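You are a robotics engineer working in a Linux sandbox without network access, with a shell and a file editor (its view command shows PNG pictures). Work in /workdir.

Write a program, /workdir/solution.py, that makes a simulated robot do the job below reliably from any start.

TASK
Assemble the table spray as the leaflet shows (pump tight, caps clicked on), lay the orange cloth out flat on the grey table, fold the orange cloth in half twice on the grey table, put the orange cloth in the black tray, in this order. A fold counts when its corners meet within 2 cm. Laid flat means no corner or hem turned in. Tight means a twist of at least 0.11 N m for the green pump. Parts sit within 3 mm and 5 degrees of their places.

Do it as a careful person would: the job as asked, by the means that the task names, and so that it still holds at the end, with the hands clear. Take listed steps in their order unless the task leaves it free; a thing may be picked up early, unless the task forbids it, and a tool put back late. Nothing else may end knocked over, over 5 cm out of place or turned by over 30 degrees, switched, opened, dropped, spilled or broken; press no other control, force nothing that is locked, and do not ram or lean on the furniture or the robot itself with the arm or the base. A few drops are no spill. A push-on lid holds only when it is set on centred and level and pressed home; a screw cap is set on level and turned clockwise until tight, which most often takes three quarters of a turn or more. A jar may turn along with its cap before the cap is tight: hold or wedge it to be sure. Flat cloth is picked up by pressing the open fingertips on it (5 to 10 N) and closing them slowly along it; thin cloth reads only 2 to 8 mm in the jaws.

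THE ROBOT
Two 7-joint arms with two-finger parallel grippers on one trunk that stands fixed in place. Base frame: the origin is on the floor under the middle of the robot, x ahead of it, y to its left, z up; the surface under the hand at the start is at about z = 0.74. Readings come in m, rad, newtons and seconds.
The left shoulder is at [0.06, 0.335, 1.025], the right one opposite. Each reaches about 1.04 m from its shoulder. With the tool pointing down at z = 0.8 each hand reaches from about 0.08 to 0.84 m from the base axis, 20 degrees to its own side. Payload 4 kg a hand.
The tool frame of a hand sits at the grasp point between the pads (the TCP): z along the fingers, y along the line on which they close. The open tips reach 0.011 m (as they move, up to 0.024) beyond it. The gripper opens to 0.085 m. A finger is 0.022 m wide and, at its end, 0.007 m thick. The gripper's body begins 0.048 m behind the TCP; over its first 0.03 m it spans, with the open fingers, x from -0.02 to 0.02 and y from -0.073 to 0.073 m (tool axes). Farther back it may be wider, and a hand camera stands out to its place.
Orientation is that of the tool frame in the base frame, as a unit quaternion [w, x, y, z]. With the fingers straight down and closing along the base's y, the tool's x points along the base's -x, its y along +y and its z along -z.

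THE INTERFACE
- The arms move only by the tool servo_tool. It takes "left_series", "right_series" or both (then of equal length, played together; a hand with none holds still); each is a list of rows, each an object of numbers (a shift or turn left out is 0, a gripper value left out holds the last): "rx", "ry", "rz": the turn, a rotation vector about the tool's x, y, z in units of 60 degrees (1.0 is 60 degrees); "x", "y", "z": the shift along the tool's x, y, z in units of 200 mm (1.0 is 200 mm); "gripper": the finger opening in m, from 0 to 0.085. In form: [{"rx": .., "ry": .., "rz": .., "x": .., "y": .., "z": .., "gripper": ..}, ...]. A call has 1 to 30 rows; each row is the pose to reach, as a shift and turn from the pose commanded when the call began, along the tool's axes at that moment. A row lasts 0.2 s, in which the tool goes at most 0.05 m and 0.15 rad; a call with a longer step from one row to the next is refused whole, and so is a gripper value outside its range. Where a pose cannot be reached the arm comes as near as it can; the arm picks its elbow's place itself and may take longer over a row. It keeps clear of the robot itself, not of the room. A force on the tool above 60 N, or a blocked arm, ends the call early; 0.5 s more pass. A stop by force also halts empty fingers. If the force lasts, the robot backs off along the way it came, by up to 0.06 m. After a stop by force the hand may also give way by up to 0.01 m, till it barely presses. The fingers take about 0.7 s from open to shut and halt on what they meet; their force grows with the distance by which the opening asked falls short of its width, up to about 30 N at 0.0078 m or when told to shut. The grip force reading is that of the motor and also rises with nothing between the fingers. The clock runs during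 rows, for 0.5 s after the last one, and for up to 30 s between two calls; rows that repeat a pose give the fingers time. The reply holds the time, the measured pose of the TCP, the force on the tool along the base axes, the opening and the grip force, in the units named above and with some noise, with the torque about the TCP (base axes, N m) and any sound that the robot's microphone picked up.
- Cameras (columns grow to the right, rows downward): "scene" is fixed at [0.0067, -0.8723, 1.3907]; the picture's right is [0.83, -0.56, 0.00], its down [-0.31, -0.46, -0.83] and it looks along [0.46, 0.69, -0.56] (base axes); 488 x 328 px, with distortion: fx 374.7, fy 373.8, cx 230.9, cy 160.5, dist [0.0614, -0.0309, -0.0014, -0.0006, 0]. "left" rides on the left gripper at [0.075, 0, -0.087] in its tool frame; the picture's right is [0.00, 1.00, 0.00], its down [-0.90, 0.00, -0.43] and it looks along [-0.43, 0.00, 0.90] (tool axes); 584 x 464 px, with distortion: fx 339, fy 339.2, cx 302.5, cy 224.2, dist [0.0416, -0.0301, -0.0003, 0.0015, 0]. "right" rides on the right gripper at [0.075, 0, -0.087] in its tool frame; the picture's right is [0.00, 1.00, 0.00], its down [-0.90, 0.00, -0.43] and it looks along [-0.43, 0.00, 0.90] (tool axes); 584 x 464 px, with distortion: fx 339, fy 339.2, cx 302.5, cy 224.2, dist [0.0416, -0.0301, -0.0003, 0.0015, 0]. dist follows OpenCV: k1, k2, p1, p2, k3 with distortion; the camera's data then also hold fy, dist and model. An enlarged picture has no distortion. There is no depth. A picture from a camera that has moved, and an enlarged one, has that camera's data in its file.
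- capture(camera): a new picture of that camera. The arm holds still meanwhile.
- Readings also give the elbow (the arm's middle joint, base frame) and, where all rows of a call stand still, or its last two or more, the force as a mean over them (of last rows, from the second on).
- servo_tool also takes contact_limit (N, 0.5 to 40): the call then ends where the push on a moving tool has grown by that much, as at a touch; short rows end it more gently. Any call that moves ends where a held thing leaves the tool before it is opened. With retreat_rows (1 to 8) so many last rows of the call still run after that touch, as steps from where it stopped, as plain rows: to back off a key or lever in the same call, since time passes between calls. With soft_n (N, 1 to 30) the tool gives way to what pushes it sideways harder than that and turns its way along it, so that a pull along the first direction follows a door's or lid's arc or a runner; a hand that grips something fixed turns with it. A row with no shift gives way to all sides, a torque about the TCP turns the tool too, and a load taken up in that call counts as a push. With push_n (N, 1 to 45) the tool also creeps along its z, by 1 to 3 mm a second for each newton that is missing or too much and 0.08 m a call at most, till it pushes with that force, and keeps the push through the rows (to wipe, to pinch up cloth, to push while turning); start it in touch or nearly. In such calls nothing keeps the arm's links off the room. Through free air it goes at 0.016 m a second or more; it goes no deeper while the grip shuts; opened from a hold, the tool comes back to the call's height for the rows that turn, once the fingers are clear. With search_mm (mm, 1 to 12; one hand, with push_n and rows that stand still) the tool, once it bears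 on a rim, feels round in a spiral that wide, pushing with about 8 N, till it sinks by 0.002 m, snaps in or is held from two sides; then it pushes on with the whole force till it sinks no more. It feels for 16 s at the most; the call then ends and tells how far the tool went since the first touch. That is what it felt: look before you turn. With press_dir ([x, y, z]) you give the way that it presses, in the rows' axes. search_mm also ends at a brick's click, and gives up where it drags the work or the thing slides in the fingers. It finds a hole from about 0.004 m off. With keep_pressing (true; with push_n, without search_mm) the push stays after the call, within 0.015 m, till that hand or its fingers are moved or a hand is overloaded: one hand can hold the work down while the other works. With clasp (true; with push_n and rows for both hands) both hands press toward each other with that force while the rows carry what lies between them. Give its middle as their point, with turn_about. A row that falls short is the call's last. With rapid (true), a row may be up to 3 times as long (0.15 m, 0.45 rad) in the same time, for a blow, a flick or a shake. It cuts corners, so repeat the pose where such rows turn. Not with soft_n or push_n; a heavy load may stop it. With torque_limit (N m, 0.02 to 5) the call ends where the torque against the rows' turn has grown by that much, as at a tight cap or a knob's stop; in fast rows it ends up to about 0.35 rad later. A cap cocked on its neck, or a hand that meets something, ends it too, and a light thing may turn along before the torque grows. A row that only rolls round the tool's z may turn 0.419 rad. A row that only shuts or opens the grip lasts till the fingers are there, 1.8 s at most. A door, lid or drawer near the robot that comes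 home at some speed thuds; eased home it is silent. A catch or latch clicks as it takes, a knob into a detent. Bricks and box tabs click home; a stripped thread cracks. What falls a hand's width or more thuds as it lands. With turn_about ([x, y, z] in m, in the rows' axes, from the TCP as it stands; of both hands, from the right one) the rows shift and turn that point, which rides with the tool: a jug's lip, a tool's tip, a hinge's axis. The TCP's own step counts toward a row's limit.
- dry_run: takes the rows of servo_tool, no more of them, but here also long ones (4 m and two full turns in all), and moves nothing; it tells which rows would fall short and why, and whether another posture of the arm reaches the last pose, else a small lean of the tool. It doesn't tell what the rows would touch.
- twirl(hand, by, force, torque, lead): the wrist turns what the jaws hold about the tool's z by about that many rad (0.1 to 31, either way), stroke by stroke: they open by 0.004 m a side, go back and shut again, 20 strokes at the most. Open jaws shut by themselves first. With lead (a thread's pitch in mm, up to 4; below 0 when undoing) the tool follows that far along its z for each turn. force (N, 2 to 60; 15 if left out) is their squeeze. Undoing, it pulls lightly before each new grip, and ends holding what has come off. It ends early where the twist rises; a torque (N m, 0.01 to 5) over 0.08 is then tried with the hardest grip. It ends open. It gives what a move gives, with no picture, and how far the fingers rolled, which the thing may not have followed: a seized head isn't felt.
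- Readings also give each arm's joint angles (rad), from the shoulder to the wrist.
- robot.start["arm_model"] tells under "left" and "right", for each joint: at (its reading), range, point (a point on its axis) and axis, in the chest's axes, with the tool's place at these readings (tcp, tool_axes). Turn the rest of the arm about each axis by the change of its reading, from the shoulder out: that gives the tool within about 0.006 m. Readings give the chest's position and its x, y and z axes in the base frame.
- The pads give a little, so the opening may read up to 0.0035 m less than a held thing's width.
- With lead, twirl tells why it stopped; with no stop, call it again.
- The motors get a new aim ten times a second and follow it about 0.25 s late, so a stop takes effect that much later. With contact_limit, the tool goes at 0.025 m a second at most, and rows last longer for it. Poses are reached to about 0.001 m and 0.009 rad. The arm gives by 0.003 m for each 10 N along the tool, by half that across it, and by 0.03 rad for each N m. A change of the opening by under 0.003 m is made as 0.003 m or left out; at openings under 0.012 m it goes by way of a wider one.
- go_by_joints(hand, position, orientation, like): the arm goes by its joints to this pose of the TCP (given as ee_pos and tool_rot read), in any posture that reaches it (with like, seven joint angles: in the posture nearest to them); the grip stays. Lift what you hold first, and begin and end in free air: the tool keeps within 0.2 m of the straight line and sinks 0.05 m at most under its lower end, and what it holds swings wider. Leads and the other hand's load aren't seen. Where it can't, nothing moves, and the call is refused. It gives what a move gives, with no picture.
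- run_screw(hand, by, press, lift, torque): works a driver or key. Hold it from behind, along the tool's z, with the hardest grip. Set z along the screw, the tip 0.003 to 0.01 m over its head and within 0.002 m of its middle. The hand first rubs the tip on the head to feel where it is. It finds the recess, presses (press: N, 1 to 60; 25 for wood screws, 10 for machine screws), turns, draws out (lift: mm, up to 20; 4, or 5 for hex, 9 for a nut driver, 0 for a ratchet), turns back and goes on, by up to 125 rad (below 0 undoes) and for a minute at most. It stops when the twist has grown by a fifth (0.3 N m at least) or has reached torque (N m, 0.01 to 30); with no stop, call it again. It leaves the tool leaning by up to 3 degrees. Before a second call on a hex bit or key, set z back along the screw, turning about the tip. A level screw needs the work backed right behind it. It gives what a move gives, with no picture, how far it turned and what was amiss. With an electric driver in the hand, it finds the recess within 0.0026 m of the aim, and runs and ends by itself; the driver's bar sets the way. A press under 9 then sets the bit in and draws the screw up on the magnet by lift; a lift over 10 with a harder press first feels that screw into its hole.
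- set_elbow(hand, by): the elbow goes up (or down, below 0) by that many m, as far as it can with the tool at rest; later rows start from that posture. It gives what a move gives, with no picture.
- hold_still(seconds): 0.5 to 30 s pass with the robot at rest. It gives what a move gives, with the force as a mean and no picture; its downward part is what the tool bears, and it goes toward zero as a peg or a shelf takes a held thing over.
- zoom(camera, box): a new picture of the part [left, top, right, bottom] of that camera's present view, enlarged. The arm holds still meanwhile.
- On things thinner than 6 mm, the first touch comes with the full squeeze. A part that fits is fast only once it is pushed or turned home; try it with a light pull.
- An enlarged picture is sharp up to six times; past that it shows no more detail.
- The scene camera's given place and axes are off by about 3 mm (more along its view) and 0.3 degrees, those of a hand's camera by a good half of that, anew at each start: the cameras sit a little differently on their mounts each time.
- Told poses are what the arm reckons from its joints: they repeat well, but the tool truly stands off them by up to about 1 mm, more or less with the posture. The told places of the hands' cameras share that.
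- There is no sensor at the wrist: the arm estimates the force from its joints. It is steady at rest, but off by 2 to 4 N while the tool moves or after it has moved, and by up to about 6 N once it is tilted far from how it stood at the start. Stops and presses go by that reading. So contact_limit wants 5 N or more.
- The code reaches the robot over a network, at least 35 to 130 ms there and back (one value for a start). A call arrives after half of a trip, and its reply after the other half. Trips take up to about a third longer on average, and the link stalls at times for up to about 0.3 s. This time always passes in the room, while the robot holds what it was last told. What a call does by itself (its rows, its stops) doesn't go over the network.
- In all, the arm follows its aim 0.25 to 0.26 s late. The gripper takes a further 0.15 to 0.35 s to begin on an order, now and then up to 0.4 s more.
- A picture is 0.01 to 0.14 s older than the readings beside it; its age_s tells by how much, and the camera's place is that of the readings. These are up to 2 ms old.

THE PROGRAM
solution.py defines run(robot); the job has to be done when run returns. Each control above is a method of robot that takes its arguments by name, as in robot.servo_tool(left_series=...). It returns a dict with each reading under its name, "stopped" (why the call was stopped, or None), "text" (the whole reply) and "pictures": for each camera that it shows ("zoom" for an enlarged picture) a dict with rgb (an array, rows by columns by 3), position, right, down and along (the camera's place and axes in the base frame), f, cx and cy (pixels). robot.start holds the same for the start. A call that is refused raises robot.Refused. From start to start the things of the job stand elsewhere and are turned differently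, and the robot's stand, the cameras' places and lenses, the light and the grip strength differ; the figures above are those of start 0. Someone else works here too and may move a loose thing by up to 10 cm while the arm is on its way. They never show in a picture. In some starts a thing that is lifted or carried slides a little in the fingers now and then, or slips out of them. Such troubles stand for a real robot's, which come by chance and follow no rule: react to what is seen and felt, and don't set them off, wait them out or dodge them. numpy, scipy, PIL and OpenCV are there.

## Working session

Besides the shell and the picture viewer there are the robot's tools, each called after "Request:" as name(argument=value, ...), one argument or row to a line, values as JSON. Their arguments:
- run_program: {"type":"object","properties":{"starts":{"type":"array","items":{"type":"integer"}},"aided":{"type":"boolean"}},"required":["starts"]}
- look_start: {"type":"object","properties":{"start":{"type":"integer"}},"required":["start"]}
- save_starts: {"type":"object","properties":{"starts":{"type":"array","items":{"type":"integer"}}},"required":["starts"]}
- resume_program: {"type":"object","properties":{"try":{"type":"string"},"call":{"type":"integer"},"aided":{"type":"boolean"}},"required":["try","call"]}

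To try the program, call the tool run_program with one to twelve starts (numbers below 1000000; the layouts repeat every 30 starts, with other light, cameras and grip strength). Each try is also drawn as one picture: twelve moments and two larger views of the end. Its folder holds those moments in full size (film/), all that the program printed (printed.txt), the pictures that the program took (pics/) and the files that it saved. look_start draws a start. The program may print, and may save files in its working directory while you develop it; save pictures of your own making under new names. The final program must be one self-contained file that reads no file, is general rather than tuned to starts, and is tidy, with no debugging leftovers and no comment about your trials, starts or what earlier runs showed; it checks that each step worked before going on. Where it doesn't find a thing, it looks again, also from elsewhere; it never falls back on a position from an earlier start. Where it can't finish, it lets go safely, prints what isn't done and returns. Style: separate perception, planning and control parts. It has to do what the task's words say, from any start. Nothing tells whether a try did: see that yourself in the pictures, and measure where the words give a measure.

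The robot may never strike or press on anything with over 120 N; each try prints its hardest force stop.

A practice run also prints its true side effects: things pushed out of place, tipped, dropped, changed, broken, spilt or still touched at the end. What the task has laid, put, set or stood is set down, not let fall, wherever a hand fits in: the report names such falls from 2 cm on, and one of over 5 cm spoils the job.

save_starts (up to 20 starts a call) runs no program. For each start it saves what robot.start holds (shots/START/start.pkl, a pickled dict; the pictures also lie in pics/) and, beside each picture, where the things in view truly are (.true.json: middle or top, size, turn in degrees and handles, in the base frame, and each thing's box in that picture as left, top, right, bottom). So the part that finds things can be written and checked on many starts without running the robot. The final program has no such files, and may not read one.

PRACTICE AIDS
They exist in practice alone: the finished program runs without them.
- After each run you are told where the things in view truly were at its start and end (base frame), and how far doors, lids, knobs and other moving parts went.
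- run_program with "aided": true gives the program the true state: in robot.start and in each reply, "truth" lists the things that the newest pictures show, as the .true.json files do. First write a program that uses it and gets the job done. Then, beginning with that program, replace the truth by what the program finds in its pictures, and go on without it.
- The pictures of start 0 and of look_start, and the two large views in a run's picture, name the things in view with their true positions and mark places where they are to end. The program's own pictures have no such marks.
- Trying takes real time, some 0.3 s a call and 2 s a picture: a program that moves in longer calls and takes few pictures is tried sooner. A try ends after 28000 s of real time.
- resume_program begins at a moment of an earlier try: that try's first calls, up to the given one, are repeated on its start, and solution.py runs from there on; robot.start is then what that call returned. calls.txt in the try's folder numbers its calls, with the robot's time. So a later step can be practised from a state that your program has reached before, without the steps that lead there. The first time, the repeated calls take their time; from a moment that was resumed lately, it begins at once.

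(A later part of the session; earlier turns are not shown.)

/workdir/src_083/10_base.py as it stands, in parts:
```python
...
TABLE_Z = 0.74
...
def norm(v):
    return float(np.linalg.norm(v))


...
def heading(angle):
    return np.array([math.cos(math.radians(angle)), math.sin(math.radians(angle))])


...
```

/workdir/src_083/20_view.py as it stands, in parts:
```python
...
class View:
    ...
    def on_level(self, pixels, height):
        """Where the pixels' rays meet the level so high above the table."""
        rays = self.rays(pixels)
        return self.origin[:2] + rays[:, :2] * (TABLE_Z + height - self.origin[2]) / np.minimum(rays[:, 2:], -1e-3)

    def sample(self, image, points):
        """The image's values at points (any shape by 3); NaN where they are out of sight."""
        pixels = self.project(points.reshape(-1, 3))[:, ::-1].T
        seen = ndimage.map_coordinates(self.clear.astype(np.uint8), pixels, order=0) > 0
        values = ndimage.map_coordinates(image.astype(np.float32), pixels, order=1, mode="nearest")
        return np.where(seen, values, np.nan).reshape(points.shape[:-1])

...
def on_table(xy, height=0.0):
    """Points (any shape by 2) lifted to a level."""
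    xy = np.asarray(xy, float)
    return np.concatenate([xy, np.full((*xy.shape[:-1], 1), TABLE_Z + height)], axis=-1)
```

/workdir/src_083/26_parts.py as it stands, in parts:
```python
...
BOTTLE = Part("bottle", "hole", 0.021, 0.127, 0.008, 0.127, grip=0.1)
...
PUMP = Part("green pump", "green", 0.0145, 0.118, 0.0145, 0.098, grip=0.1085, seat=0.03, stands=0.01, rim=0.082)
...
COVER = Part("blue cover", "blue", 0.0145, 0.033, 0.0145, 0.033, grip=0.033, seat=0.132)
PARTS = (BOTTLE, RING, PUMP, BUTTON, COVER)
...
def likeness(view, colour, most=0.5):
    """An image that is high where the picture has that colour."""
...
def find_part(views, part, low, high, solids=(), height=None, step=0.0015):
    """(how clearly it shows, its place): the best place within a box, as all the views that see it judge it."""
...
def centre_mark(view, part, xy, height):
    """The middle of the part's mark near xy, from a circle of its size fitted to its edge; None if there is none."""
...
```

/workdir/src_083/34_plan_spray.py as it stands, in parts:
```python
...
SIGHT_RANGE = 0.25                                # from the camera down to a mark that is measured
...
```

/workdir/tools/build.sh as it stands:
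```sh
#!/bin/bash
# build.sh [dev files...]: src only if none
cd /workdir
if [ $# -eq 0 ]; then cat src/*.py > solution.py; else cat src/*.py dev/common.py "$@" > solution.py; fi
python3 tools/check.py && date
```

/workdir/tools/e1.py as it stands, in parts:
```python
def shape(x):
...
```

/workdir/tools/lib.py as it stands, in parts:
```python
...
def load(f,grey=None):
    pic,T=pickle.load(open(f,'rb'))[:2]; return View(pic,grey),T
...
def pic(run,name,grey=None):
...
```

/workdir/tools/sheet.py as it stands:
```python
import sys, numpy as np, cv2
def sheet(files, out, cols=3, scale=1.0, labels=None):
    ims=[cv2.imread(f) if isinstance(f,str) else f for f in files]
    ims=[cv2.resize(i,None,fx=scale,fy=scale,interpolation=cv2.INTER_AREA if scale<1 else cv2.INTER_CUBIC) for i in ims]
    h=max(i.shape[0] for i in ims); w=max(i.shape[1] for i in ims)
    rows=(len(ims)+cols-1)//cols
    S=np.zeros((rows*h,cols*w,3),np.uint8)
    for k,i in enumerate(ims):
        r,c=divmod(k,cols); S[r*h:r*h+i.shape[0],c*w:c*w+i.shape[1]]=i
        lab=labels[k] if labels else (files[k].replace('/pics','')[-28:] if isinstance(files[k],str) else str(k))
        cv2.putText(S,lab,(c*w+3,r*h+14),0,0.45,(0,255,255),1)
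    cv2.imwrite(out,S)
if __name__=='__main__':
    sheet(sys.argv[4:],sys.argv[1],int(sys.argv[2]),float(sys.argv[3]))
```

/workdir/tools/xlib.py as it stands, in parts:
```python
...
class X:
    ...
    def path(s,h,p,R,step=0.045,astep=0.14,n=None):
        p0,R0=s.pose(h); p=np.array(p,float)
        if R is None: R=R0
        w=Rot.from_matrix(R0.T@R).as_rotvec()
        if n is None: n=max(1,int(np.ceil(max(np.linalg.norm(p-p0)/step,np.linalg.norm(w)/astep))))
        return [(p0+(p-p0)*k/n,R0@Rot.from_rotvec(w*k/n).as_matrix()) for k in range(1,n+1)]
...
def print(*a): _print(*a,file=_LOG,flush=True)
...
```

```bash
cd /workdir && cp -r src src_088 && cat > /tmp/m.py <<'EOF'
import numpy as np
C={285:[[0.442,-0.266,0.753],[0.444,-0.269,0.75],[0.441,-0.271,0.745],[0.445,-0.274,0.757]],
286:[[0.381,-0.188,0.745],[0.378,-0.2,0.752],[0.378,-0.19,0.747],[0.379,-0.203,0.746]],
287:[[0.545,-0.256,0.758],[0.553,-0.246,0.754],[0.551,-0.249,0.749],[0.543,-0.25,0.745]],
288:[[0.441,-0.337,0.75],[0.443,-0.325,0.747],[0.445,-0.326,0.745],[0.442,-0.339,0.758]],
289:[[0.458,-0.359,0.757],[0.463,-0.347,0.761],[0.464,-0.347,0.752],[0.455,-0.348,0.745]],
290:[[0.351,-0.218,0.747],[0.354,-0.231,0.748],[0.359,-0.227,0.752],[0.35,-0.229,0.751]],
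291:[[0.503,-0.148,0.752],[0.497,-0.155,0.759],[0.5,-0.151,0.746],[0.497,-0.155,0.747]],
292:[[0.404,-0.141,0.748],[0.405,-0.137,0.745],[0.4,-0.144,0.755],[0.41,-0.14,0.751]],
296:[[0.354,-0.414,0.749],[0.356,-0.412,0.752],[0.353,-0.414,0.756],[0.357,-0.418,0.759]],
299:[[0.366,-0.296,0.747],[0.368,-0.312,0.747],[0.364,-0.299,0.752],[0.365,-0.299,0.755]],
301:[[0.463,-0.265,0.75],[0.462,-0.261,0.745],[0.464,-0.274,0.756],[0.461,-0.264,0.755]]}
for k,c in C.items():
    c=np.array(c); d=c[:,None]-c[None]
    print(k,'level %.1f'%(np.linalg.norm(d[...,:2],axis=2).max()*1000),'3d %.1f'%(np.linalg.norm(d,axis=2).max()*1000))
EOF
python /tmp/m.py; ls runs/088_start293/pics | grep png | tr '\n' ' '; cat src/26_parts.py; cat src/20_view.py
```

```text
285 level 8.5 3d 13.0
286 level 15.1 3d 15.2
287 level 12.8 3d 14.5
288 level 14.0 3d 18.6
289 level 13.4 3d 17.9
290 level 13.3 3d 13.4
291 level 9.2 3d 13.9
292 level 10.8 3d 13.2
296 level 6.1 3d 11.2
299 level 16.1 3d 16.1
301 level 13.2 3d 17.1
000_left.png 000_right.png 000_scene.png 004_left.png 005_right.png 008_left.png 009_right.png 012_left.png 013_right.png 015_left.png 016_right.png 018_left.png 019_right.png 022_left.png 023_right.png 027_left.png 028_zoom.png 031_left.png 032_zoom.png 034_left.png 035_zoom.png 038_left.png 041_left.png 043_left.png 045_left.png 048_left.png 049_zoom.png 051_left.png 053_left.png 056_left.png 058_left.png 061_left.png 063_left.png 065_left.png 068_left.png 073_left.png 075_left.png 078_left.png 080_left.png 081_zoom.png 084_left.png 086_left.png 088_left.png 091_left.png # ======================================================================================
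# Perception: the parts of the spray
# ======================================================================================


@dataclass(frozen=True)
class Part:
    """A round part. From above it shows a disc, its mark; the other heights are counted from its own underside."""
    name: str
    colour: str
    radius: float
    height: float
    mark_radius: float
    mark_height: float
    grip: float                                   # of the TCP that takes it
    seat: float = 0.0                             # its underside over the table, once it is fitted
    stands: float = 0.0                           # and before that
    rim: float = 0.0                              # where its coloured side begins


BOTTLE = Part("bottle", "hole", 0.021, 0.127, 0.008, 0.127, grip=0.1)
RING = Part("yellow ring", "yellow", 0.016, 0.009, 0.016, 0.009, grip=0.0255, seat=0.103)
PUMP = Part("green pump", "green", 0.0145, 0.118, 0.0145, 0.098, grip=0.1085, seat=0.03, stands=0.01, rim=0.082)
BUTTON = Part("spray button", "white", 0.008, 0.017, 0.008, 0.017, grip=0.029, seat=0.141)
COVER = Part("blue cover", "blue", 0.0145, 0.033, 0.0145, 0.033, grip=0.033, seat=0.132)
PARTS = (BOTTLE, RING, PUMP, BUTTON, COVER)
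CLEAR_MARK, FAINT_MARK = 0.13, 0.08               # the least scores that show a part: anywhere, and where it is sought


def likeness(view, colour, most=0.5):
    """An image that is high where the picture has that colour."""
    red, green, blue = np.moveaxis(cv2.GaussianBlur(view.rgb, (0, 0), 0.7), 2, 0) + 0.06
    if colour == "white":
        return np.log(np.minimum(np.minimum(red, green), blue))
    if colour == "hole":
        return -np.log(np.minimum(red, green))
    lead = {"yellow": np.minimum(np.log(green / blue), 4 * np.log(1.4 * green / red)),
            "green": np.log(green / np.maximum(red, blue)) * 1.5,
            "blue": np.log(blue / np.maximum(red, green)) * 1.5}[colour]
    return np.clip(lead, 0.0, most)


def hidden_by(solid, view, places, height):
    """Whether the solid stands between the camera and the places at that height."""
    points = on_table(places.reshape(-1, 2), height)
    shares = (np.linspace(height, max(solid.height, height), 7) - height) / (view.origin[2] - TABLE_Z - height)
    gaps = [solid.distance(points + (view.origin - points) * share) for share in shares]
    return (np.min(gaps, axis=0) < 0.004).reshape(places.shape[:-1])


def mark_scores(view, part, places, step, height):
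    """For each place of a grid: how far the part's mark there would stand out on its three weakest sides."""
    image = view.sample(likeness(view, part.colour), on_table(places, height))
    unseen, image = np.isnan(image), np.nan_to_num(image)
    size = round(0.026 / step)
    x, y = np.mgrid[-size:size + 1, -size:size + 1] * step
    out, octant = np.hypot(x, y) - part.mark_radius, (np.degrees(np.arctan2(y, x)) + 22.5) % 360 // 45

    def mean_over(cells):
        return cv2.filter2D(image, -1, cells / cells.sum())

    body = (out < -0.0007) & (out > (-0.0045 if part is RING else -0.008))
    around = (out > 0.0012) & (out < (0.009 if part is BOTTLE else 0.006))
    inside = mean_over(body)
    sides = np.sort([inside - mean_over(around & (octant == k)) for k in range(8)], axis=0)
    scores = np.minimum(sides[2:5].mean(axis=0), 0.6)
    if part is BOTTLE:
        scores = np.minimum(scores, 0.35 - mean_over(around))
    if part is BUTTON:
        scores = np.minimum(scores, inside + 0.25)
    return np.where(ndimage.maximum_filter(unseen, round(2 * part.mark_radius / step) + 3), np.nan, scores)


def find_part(views, part, low, high, solids=(), height=None, step=0.0015):
    """(how clearly it shows, its place): the best place within a box, as all the views that see it judge it."""
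    height = part.stands + part.mark_height if height is None else height
    places, scores = grid(np.array(low) - 0.03, np.array(high) + 0.03, step), []
    for view in views:
        score = ndimage.maximum_filter(np.nan_to_num(mark_scores(view, part, places, step, height), nan=-9.0), 3)
        for solid in solids:
            coarse = hidden_by(solid, view, places[::4, ::4], height)
            score[np.kron(coarse, np.ones((4, 4), bool))[:score.shape[0], :score.shape[1]]] = -9.0
        scores.append(np.where(score > -9.0, score, np.nan))
    total = np.nansum(scores, axis=0) / (np.isfinite(scores).sum(axis=0) + 0.7)
    for solid in solids:
        total[solid.distance(on_table(places.reshape(-1, 2), -0.02)).reshape(total.shape) < 0.0] = 0.0
    within = ((places >= low) & (places <= high)).all(axis=2)
    index = np.unravel_index(np.argmax(np.where(within, ndimage.gaussian_filter(total, 0.8), -9.0)), total.shape)
    return float(total[index]), places[index]


def centre_mark(view, part, xy, height):
    """The middle of the part's mark near xy, from a circle of its size fitted to its edge; None if there is none."""
    pixel = (view.origin[2] - TABLE_Z - height) / view.matrix[0, 0]
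    image = likeness(view, part.colour, most=1.0)
    image = cv2.GaussianBlur(-np.exp(-image) if part is BOTTLE else image, (0, 0), 0.0003 / pixel)
    spokes = np.array([heading(angle) for angle in range(0, 360, 5)])
    for span in (0.003, 0.0015, 0.0012):
        radii = part.mark_radius + np.arange(-span, span, 0.0001)
        values = view.sample(image, on_table(xy + spokes[:, None] * radii[:, None], height))
        falls = np.nan_to_num(values[:, :-4] - values[:, 4:])
        edge = xy + spokes * radii[np.argmax(falls, axis=1) + 2, None]
        clear = falls.max(axis=1) > max(0.015, 0.2 * np.percentile(falls.max(axis=1), 75))
        if clear.mean() < 0.6:
            return None
        fit = least_squares(lambda circle: np.linalg.norm(edge[clear] - circle[:2], axis=1) - circle[2],
                            [*xy, part.mark_radius], loss="cauchy", f_scale=0.0002, x_scale=0.001)
        xy = fit.x[:2]
    round_share = np.count_nonzero(np.abs(fit.fun) < 0.0004) / len(spokes)
    return xy if round_share > 0.78 and abs(fit.x[2] - part.mark_radius) < 0.0009 else None


def gap_below(view, part, xy):
    """How far the part stands above its seat on the bottle at xy, seen from the side; None if it is not there."""
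    gaps = np.arange(-0.008, 0.03, 0.0002)
    front = [xy + heading(bearing(view.origin[:2] - xy) + angle) * part.radius for angle in range(-30, 31, 10)]
    points = on_table(front, part.seat + part.rim)[:, None] + gaps[:, None] * UP
    coloured = mean_seen(view.sample(likeness(view, part.colour), points)) > 0.2
    band = np.flatnonzero(ndimage.binary_opening(coloured, np.ones(8)))
    return float(gaps[band[0]]) if len(band) else None

# ======================================================================================
# Perception: pictures
# ======================================================================================


def colour_cast(picture):
    """How a camera tints grey, from a picture that is mostly table."""
    pixels = cv2.blur(np.asarray(picture["rgb"], np.float32), (5, 5))[:int(picture["cy"])].reshape(-1, 3) + 1
    return np.median(pixels / pixels.mean(axis=1, keepdims=True), axis=0)


class View:
    """One picture with its camera; colours are balanced so that the table is a neutral grey of about 1."""

    def __init__(self, picture, grey=None, cast=1.0):
        self.origin = np.array(picture["position"], float)
        self.axes = np.array([picture["right"], picture["down"], picture["along"]], float)
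        self.matrix = np.array([[picture["f"], 0, picture["cx"]], [0, picture.get("fy", picture["f"]), picture["cy"]],
                                [0, 0, 1.0]])
        self.lens = np.zeros(5) if picture.get("dist") is None else np.array(picture["dist"], float)
        rgb = np.asarray(picture["rgb"], np.float32)
        self.clear = self._beside_fingers(*rgb.shape[:2])
        self.grey = self._table_grey(rgb / cast) * cast if grey is None else grey
        self.rgb = rgb / self.grey

    def _beside_fingers(self, rows, columns):
        """The pixels that open fingers leave free."""
        x = (np.arange(columns) - self.matrix[0, 2]) / self.matrix[0, 0]
        y = (np.arange(rows) - self.matrix[1, 2])[:, None] / self.matrix[1, 1]
        return (y < 0.12) | ((np.abs(x) < 0.31) & (y < 0.6))

    def _table_grey(self, rgb):
        pixels = cv2.blur(rgb, (5, 5))[::4, ::4][self.clear[::4, ::4]]
        pixels = pixels[np.ptp(pixels, axis=1) < 0.2 * pixels.max(axis=1)]
        level = pixels.mean(axis=1)
        return np.median(pixels[level >= np.median(level)], axis=0).astype(np.float32)

    def project(self, points):
        local = (np.atleast_2d(points) - self.origin) @ self.axes.T
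        x, y = (np.clip(local[:, k] / np.maximum(local[:, 2], 1e-3), -1.6, 1.6) for k in (0, 1))
        k1, k2, p1, p2, k3 = self.lens
        square = np.minimum(x * x + y * y, 1.5)
        swell = 1 + square * (k1 + square * (k2 + square * k3))
        bent = np.c_[x * swell + 2 * p1 * x * y + p2 * (square + 2 * x * x),
                     y * swell + p1 * (square + 2 * y * y) + 2 * p2 * x * y]
        return bent * np.diag(self.matrix)[:2] + self.matrix[:2, 2]

    def rays(self, pixels):
        flat = cv2.undistortPoints(np.array(pixels, float).reshape(-1, 1, 2), self.matrix, self.lens).reshape(-1, 2)
        rays = np.c_[flat, np.ones(len(flat))] @ self.axes
        return rays / np.linalg.norm(rays, axis=1, keepdims=True)

    def on_level(self, pixels, height):
        """Where the pixels' rays meet the level so high above the table."""
        rays = self.rays(pixels)
        return self.origin[:2] + rays[:, :2] * (TABLE_Z + height - self.origin[2]) / np.minimum(rays[:, 2:], -1e-3)

    def sample(self, image, points):
        """The image's values at points (any shape by 3); NaN where they are out of sight."""
        pixels = self.project(points.reshape(-1, 3))[:, ::-1].T
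        seen = ndimage.map_coordinates(self.clear.astype(np.uint8), pixels, order=0) > 0
        values = ndimage.map_coordinates(image.astype(np.float32), pixels, order=1, mode="nearest")
        return np.where(seen, values, np.nan).reshape(points.shape[:-1])

    def box_round(self, points, margin=6):
        pixels = self.project(points)
        low, high = pixels.min(axis=0) - margin, pixels.max(axis=0) + margin
        size = np.array(self.rgb.shape[1::-1]) - 1
        return [int(value) for value in (*np.clip(low, 0, size - 20), *np.clip(high, 20, size))]

    def orange(self):
        red, green, blue = np.moveaxis(cv2.GaussianBlur(self.rgb, (0, 0), 1.0), 2, 0) + 0.01
        return (blue < 0.42 * red) & (green < 0.70 * red) & (red > 0.15) & self.clear


def on_table(xy, height=0.0):
    """Points (any shape by 2) lifted to a level."""
    xy = np.asarray(xy, float)
    return np.concatenate([xy, np.full((*xy.shape[:-1], 1), TABLE_Z + height)], axis=-1)
```

```bash
cd /workdir && python tools/sheet.py v/a.png 5 0.62 $(ls runs/088_start293/pics/*.png | sed -n '8,32p')
```

```text
(no output)
```

View /workdir/v/a.png

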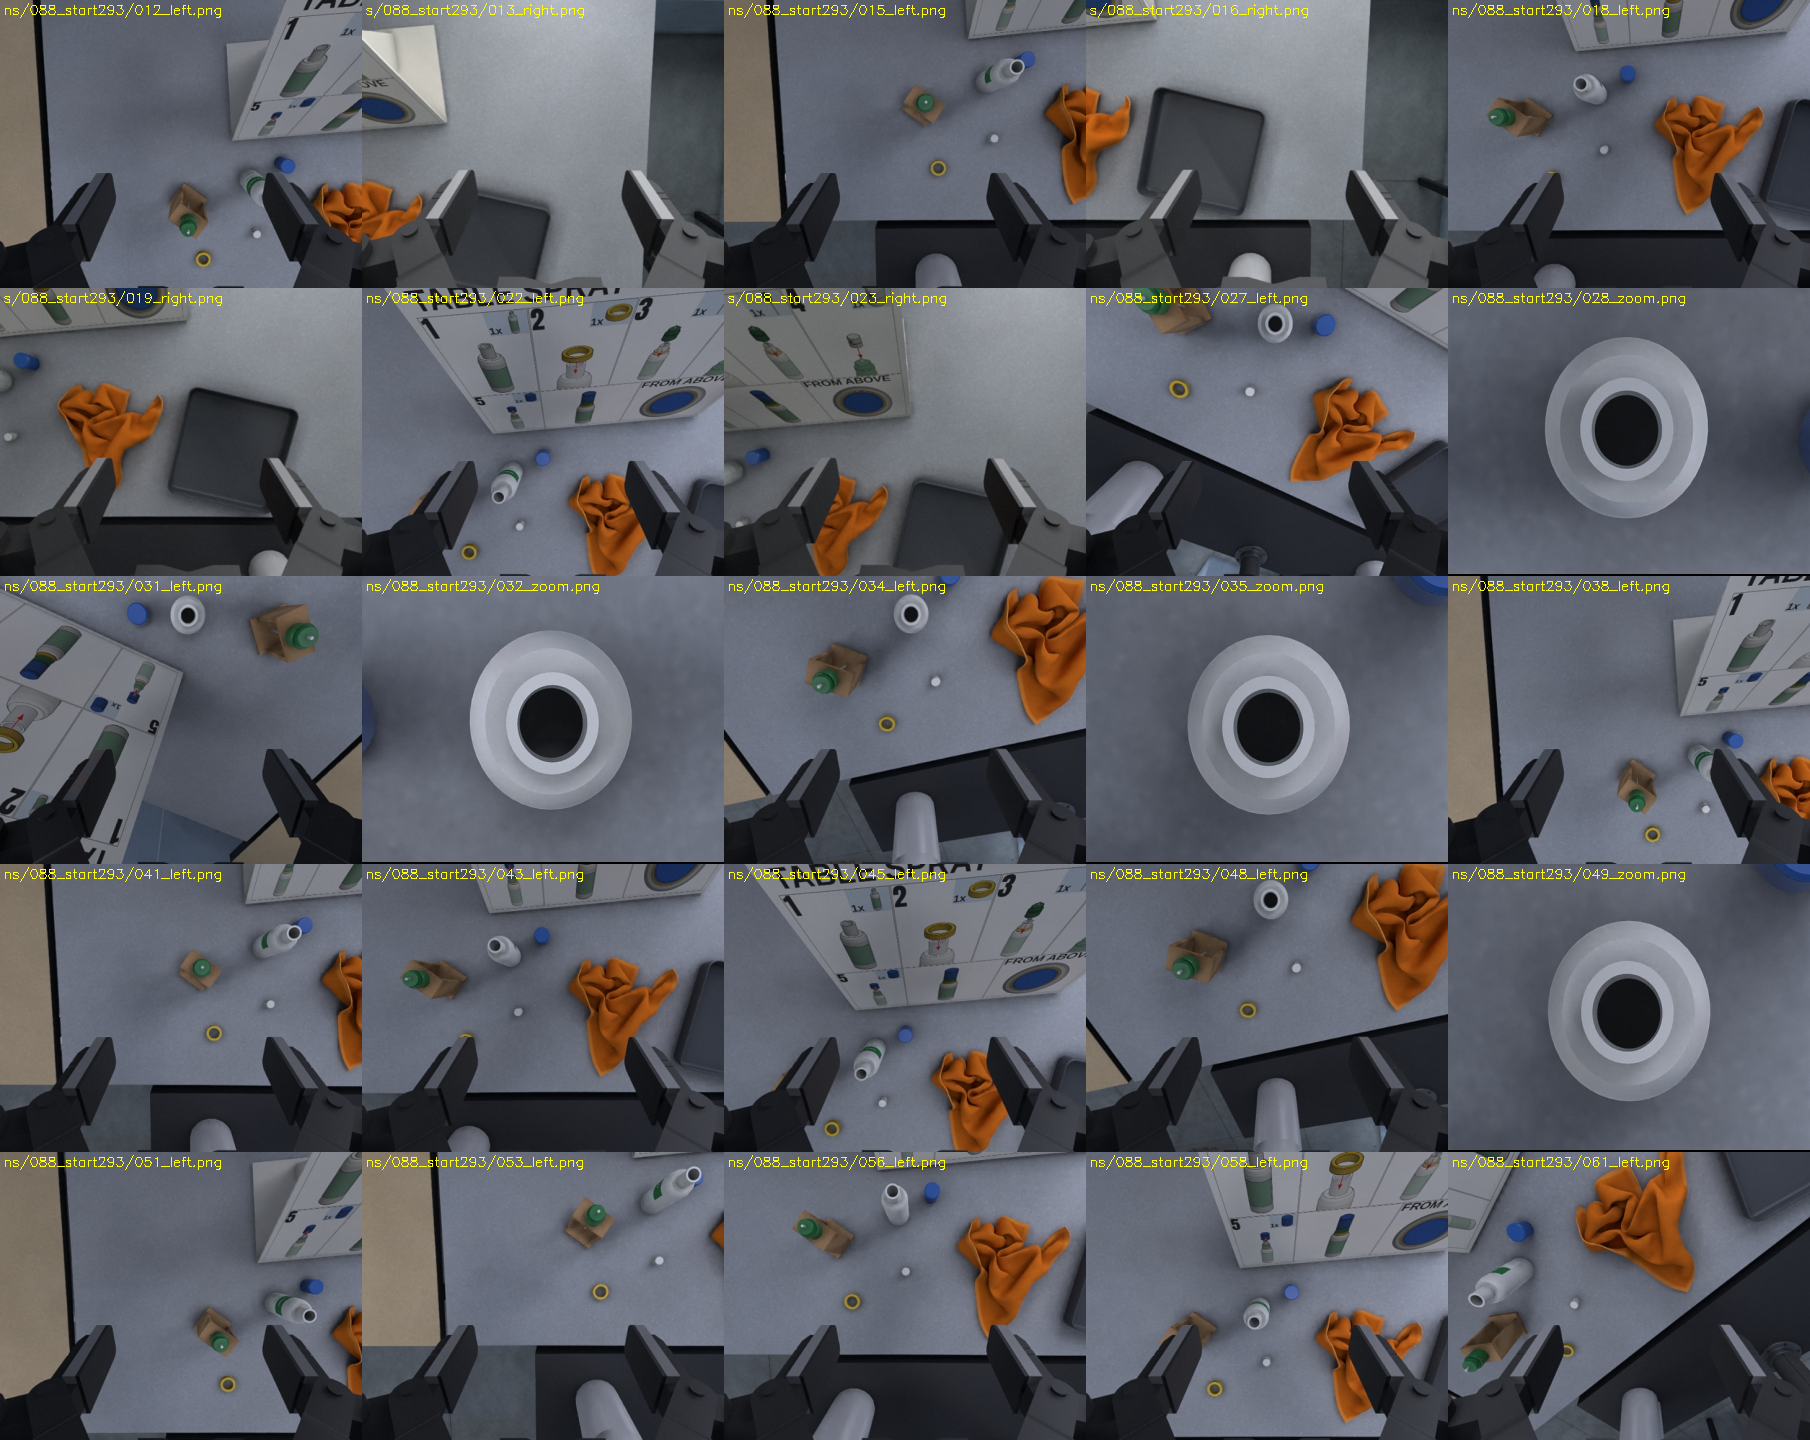

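```bash
cd /workdir && cat > tools/t88.py <<'EOF'
exec(open('/workdir/tools/lib.py').read())
def cm(view, part, xy, height, draw=None):
    pixel = (view.origin[2] - TABLE_Z - height) / view.matrix[0, 0]
    image = likeness(view, part.colour, most=1.0)
    image = cv2.GaussianBlur(-np.exp(-image) if part is BOTTLE else image, (0, 0), 0.0003 / pixel)
    spokes = np.array([heading(angle) for angle in range(0, 360, 5)])
    for span in (0.003, 0.0015, 0.0012):
        radii = part.mark_radius + np.arange(-span, span, 0.0001)
        values = view.sample(image, on_table(xy + spokes[:, None] * radii[:, None], height))
        falls = np.nan_to_num(values[:, :-4] - values[:, 4:])
        edge = xy + spokes * radii[np.argmax(falls, axis=1) + 2, None]
        clear = falls.max(axis=1) > max(0.015, 0.2 * np.percentile(falls.max(axis=1), 75))
        if clear.mean() < 0.6: return 'unclear',clear.mean()
        fit = least_squares(lambda circle: np.linalg.norm(edge[clear] - circle[:2], axis=1) - circle[2],
                            [*xy, part.mark_radius], loss="cauchy", f_scale=0.0002, x_scale=0.001)
        xy = fit.x[:2]
        print('   ',span,fit.x,np.count_nonzero(np.abs(fit.fun) < 0.0004) / len(spokes),clear.mean())
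    return xy
if __name__=='__main__':
  R='088_start293'
  for a,b in (('027_left','028_zoom'),('031_left','032_zoom'),('034_left','035_zoom'),('048_left','049_zoom'),('080_left','081_zoom')):
    v=pic(R,a); z=pic(R,b); xy=np.array([0.472,0.23])
    c,seen=find_part([v],BOTTLE,xy-0.05,xy+0.05,height=BOTTLE.height); print(a,c,seen,v.origin,v.grey)
    print(cm(z,BOTTLE,seen,BOTTLE.height), centre_mark(z,BOTTLE,seen,BOTTLE.height))
EOF
python tools/t88.py; python tools/sheet.py v/a.png 3 1.0 runs/088_start293/pics/{028,035,081}_zoom.png
```

```text
027_left 0.28153899837942686 [0.473 0.228] [0.4697 0.2281 1.1169] [119.6  125.2  140.28]
    0.003 [0.4719 0.228  0.0077] 0.9861111111111112 1.0
    0.0015 [0.4719 0.228  0.0077] 0.9583333333333334 1.0
    0.0012 [0.4719 0.228  0.0077] 0.9722222222222222 1.0
[0.4719 0.228 ] [0.4719 0.228 ]
031_left 0.35294119049521055 [0.4715 0.228 ] [0.4716 0.2269 1.1164] [109.   113.52 124.28]
    0.003 [0.4716 0.2294 0.0079] 1.0 1.0
    0.0015 [0.4716 0.2294 0.0079] 1.0 1.0
    0.0012 [0.4716 0.2294 0.0079] 1.0 1.0
[0.4716 0.2294] [0.4716 0.2294]
034_left 0.3499286315020393 [0.473 0.228] [0.4704 0.2284 1.117 ] [111.88 116.96 131.24]
    0.003 [0.4716 0.2284 0.0079] 0.7916666666666666 1.0
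    0.0015 [0.4716 0.2284 0.0079] 0.7638888888888888 1.0
    0.0012 [0.4716 0.2284 0.0079] 0.7638888888888888 1.0
[0.4716 0.2284] None
048_left 0.34916933845071235 [0.4715 0.2265] [0.4681 0.2262 1.1183] [105.68 110.6  123.96]
    0.003 [0.4714 0.2285 0.0079] 0.8055555555555556 1.0
    0.0015 [0.4714 0.2285 0.0079] 0.7638888888888888 1.0
    0.0012 [0.4714 0.2285 0.0079] 0.7777777777777778 1.0
[0.4714 0.2285] None
080_left 0.3492976286832024 [0.4715 0.2265] [0.4711 0.227  1.117 ] [115.56 120.84 135.4 ]
    0.003 [0.4712 0.2287 0.0079] 0.8194444444444444 1.0
    0.0015 [0.4712 0.2287 0.0079] 0.7777777777777778 1.0
    0.0012 [0.4712 0.2287 0.0079] 0.7638888888888888 1.0
[0.4712 0.2287] None
```

```bash
cd /workdir && cat > tools/t89.py <<'EOF'
exec(open('/workdir/tools/lib.py').read())
import json
from multiprocessing import Pool
def cm(view, part, xy, height, power):
    pixel = (view.origin[2] - TABLE_Z - height) / view.matrix[0, 0]
    image = likeness(view, part.colour, most=1.0)
    image = cv2.GaussianBlur(-np.exp(-power*image) if part is BOTTLE else image, (0, 0), 0.0003 / pixel)
    spokes = np.array([heading(angle) for angle in range(0, 360, 5)])
    for span in (0.003, 0.0015, 0.0012):
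        radii = part.mark_radius + np.arange(-span, span, 0.0001)
        values = view.sample(image, on_table(xy + spokes[:, None] * radii[:, None], height))
        falls = np.nan_to_num(values[:, :-4] - values[:, 4:])
        edge = xy + spokes * radii[np.argmax(falls, axis=1) + 2, None]
        clear = falls.max(axis=1) > max(0.015, 0.2 * np.percentile(falls.max(axis=1), 75))
        if clear.mean() < 0.6: return xy,0,0,None
        fit = least_squares(lambda circle: np.linalg.norm(edge[clear] - circle[:2], axis=1) - circle[2],
                            [*xy, part.mark_radius], loss="cauchy", f_scale=0.0002, x_scale=0.001)
        xy = fit.x[:2]
    return xy,fit.x[2],np.count_nonzero(np.abs(fit.fun) < 0.0004) / len(spokes),fit.fun
def job(d):
    r=os.path.basename(d); out=[]
    for f in sorted(glob.glob(d+'/pics/???_zoom.png'))[:22]:
        n=os.path.basename(f)[:-4]; j=json.load(open(f[:-4]+'.json')); h=j['position'][2]-TABLE_Z-SIGHT_RANGE
        for part,height in [(p,p.stands+p.mark_height) for p in PARTS]+[(PUMP,PUMP.seat+PUMP.mark_height),(COVER,COVER.seat+COVER.mark_height)]:
            if abs(h-height)>0.003 or j['f']<900: continue
            z=pic(r,n); o=z.origin[:2]
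            c,seen=find_part([z],part,o-0.007,o+0.007,height=height)
            mid=z.on_level([np.array(z.rgb.shape[1::-1])/2],height)[0]
            green=likeness(z,'green').max()>0.45 and np.nanmean(z.sample(likeness(z,'green'),on_table([mid+0.012*heading(a) for a in range(0,360,30)],height)))>0.2
            if abs(height-0.1275)<0.002 and (part is PUMP)!=bool(green): continue
            res=[cm(z,part,mid,height,p) for p in ((1,2,3) if part is BOTTLE else (1,))]
            out.append((r,n,part.name+('' if height==part.stands+part.mark_height else ' on'),res))
    return out
if __name__=='__main__':
    with Pool(8) as P: A=sum(P.map(job,sorted(glob.glob('/workdir/runs/08[38]_start*')+glob.glob('/workdir/runs/076_start*'))),[])
    for name in sorted({a[2] for a in A}):
        B=[a for a in A if a[2]==name]
        for k in range(len(B[0][3])):
            s=np.sort([a[3][k][2] for a in B]); rad=np.array([a[3][k][1] for a in B])*1000; sh=np.array([norm(a[3][k][0]-a[3][0][0]) for a in B])*1000
            print(name,len(B),'power',k+1,'lowest shares',np.round(s[:9],2),'radius',np.round(np.percentile(rad,[0,2,50,100]),2),'shift',np.round(np.percentile(sh,[50,95,100]),2))
    a=[a for a in A if a[0].endswith('293') and a[1]=='035_zoom'][0]; print(np.round(a[3][0][3]*1e4).astype(int)); print(np.round(a[3][1][3]*1e4).astype(int))
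EOF
time python tools/t89.py
```

```text
blue cover 36 power 1 lowest shares [1. 1. 1. 1. 1. 1. 1. 1. 1.] radius [14.18 14.28 14.48 14.7 ] shift [0. 0. 0.]
blue cover on 55 power 1 lowest shares [1. 1. 1. 1. 1. 1. 1. 1. 1.] radius [14.03 14.21 14.39 14.6 ] shift [0. 0. 0.]
bottle 197 power 1 lowest shares [0.72 0.76 0.76 0.76 0.76 0.78 0.78 0.79 0.79] radius [7.25 7.38 7.8  8.  ] shift [0. 0. 0.]
bottle 197 power 2 lowest shares [0.83 0.96 1.   1.   1.   1.   1.   1.   1.  ] radius [7.53 7.66 7.9  8.03] shift [0.04 0.41 0.55]
bottle 197 power 3 lowest shares [1. 1. 1. 1. 1. 1. 1. 1. 1.] radius [7.56 7.69 7.9  8.08] shift [0.05 0.41 0.51]
green pump 1 power 1 lowest shares [1.] radius [14.58 14.58 14.58 14.58] shift [0. 0. 0.]
green pump on 92 power 1 lowest shares [1. 1. 1. 1. 1. 1. 1. 1. 1.] radius [14.2  14.35 14.55 14.8 ] shift [0. 0. 0.]
spray button 36 power 1 lowest shares [0. 1. 1. 1. 1. 1. 1. 1. 1.] radius [0.   5.46 7.99 8.1 ] shift [0. 0. 0.]
yellow ring 41 power 1 lowest shares [1. 1. 1. 1. 1. 1. 1. 1. 1.] radius [15.7  15.86 16.04 16.29] shift [0. 0. 0.]
[ 0  0  0  0  0  1  1  1  1  1  1  1 -7  1 -7 -7 -7 -6 -6 -6 -6 -6 -6 -6 -6 -6 -6 -6 -6 -7  1  1  1  1  1  1  1  1  0  0  0  0  0  0  0  0  0  0  0  0  0 -1 -1  0  0 -1 -1  0 -1 -1 -1  0  0  0  0  0
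  0  0  0  0  0  0]
[0 0 0 0 0 0 0 0 0 0 0 0 0 0 0 0 0 0 0 0 0 0 0 0 0 0 0 0 0 0 0 0 0 0 0 0 0 0 0 0 0 0 0 0 0 0 0 0 0 0 0 0 0 0 0 0 0 0 0 0 0 0 0 0 0 0 0 0 0 0 0 0]
real	0m30.119s
user	0m55.034s
sys	0m1.590s
```

```bash
cd /workdir && python - <<'EOF'
f='src/26_parts.py'; s=open(f).read()
a='''    image = cv2.GaussianBlur(-np.exp(-image) if part is BOTTLE else image, (0, 0), 0.0003 / pixel)
'''
b='''    if part is BOTTLE:                            # the bright rim's edge has to outweigh those deeper in the neck
        image = -np.exp(-3 * image)
    image = cv2.GaussianBlur(image, (0, 0), 0.0003 / pixel)
'''
assert s.count(a)==1; open(f,'w').write(s.replace(a,b))
EOF
python tools/t88.py | grep -v "^ "; tools/build.sh; cp solution.py tools/final_C.txt; diff tools/final_B.txt solution.py; grep -n -i "start[0-9]\|trial\|debug\|TRUTH\|truth\|open(" solution.py; ls runs | grep -E "start(3[1-9][0-9])$"
```

```text
027_left 0.28153899837942686 [0.473 0.228] [0.4697 0.2281 1.1169] [119.6  125.2  140.28]
[0.4719 0.228 ] [0.4717 0.2284]
031_left 0.35294119049521055 [0.4715 0.228 ] [0.4716 0.2269 1.1164] [109.   113.52 124.28]
[0.4716 0.2294] [0.4716 0.2293]
034_left 0.3499286315020393 [0.473 0.228] [0.4704 0.2284 1.117 ] [111.88 116.96 131.24]
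[0.4716 0.2284] [0.4716 0.2285]
048_left 0.34916933845071235 [0.4715 0.2265] [0.4681 0.2262 1.1183] [105.68 110.6  123.96]
[0.4714 0.2285] [0.4713 0.2285]
080_left 0.3492976286832024 [0.4715 0.2265] [0.4711 0.227  1.117 ] [115.56 120.84 135.4 ]
[0.4712 0.2287] [0.4712 0.2287]
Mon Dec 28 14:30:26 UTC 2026
686c686,688
<     image = cv2.GaussianBlur(-np.exp(-image) if part is BOTTLE else image, (0, 0), 0.0003 / pixel)
---
>     if part is BOTTLE:                            # the bright rim's edge has to outweigh those deeper in the neck
>         image = -np.exp(-3 * image)
>     image = cv2.GaussianBlur(image, (0, 0), 0.0003 / pixel)
```

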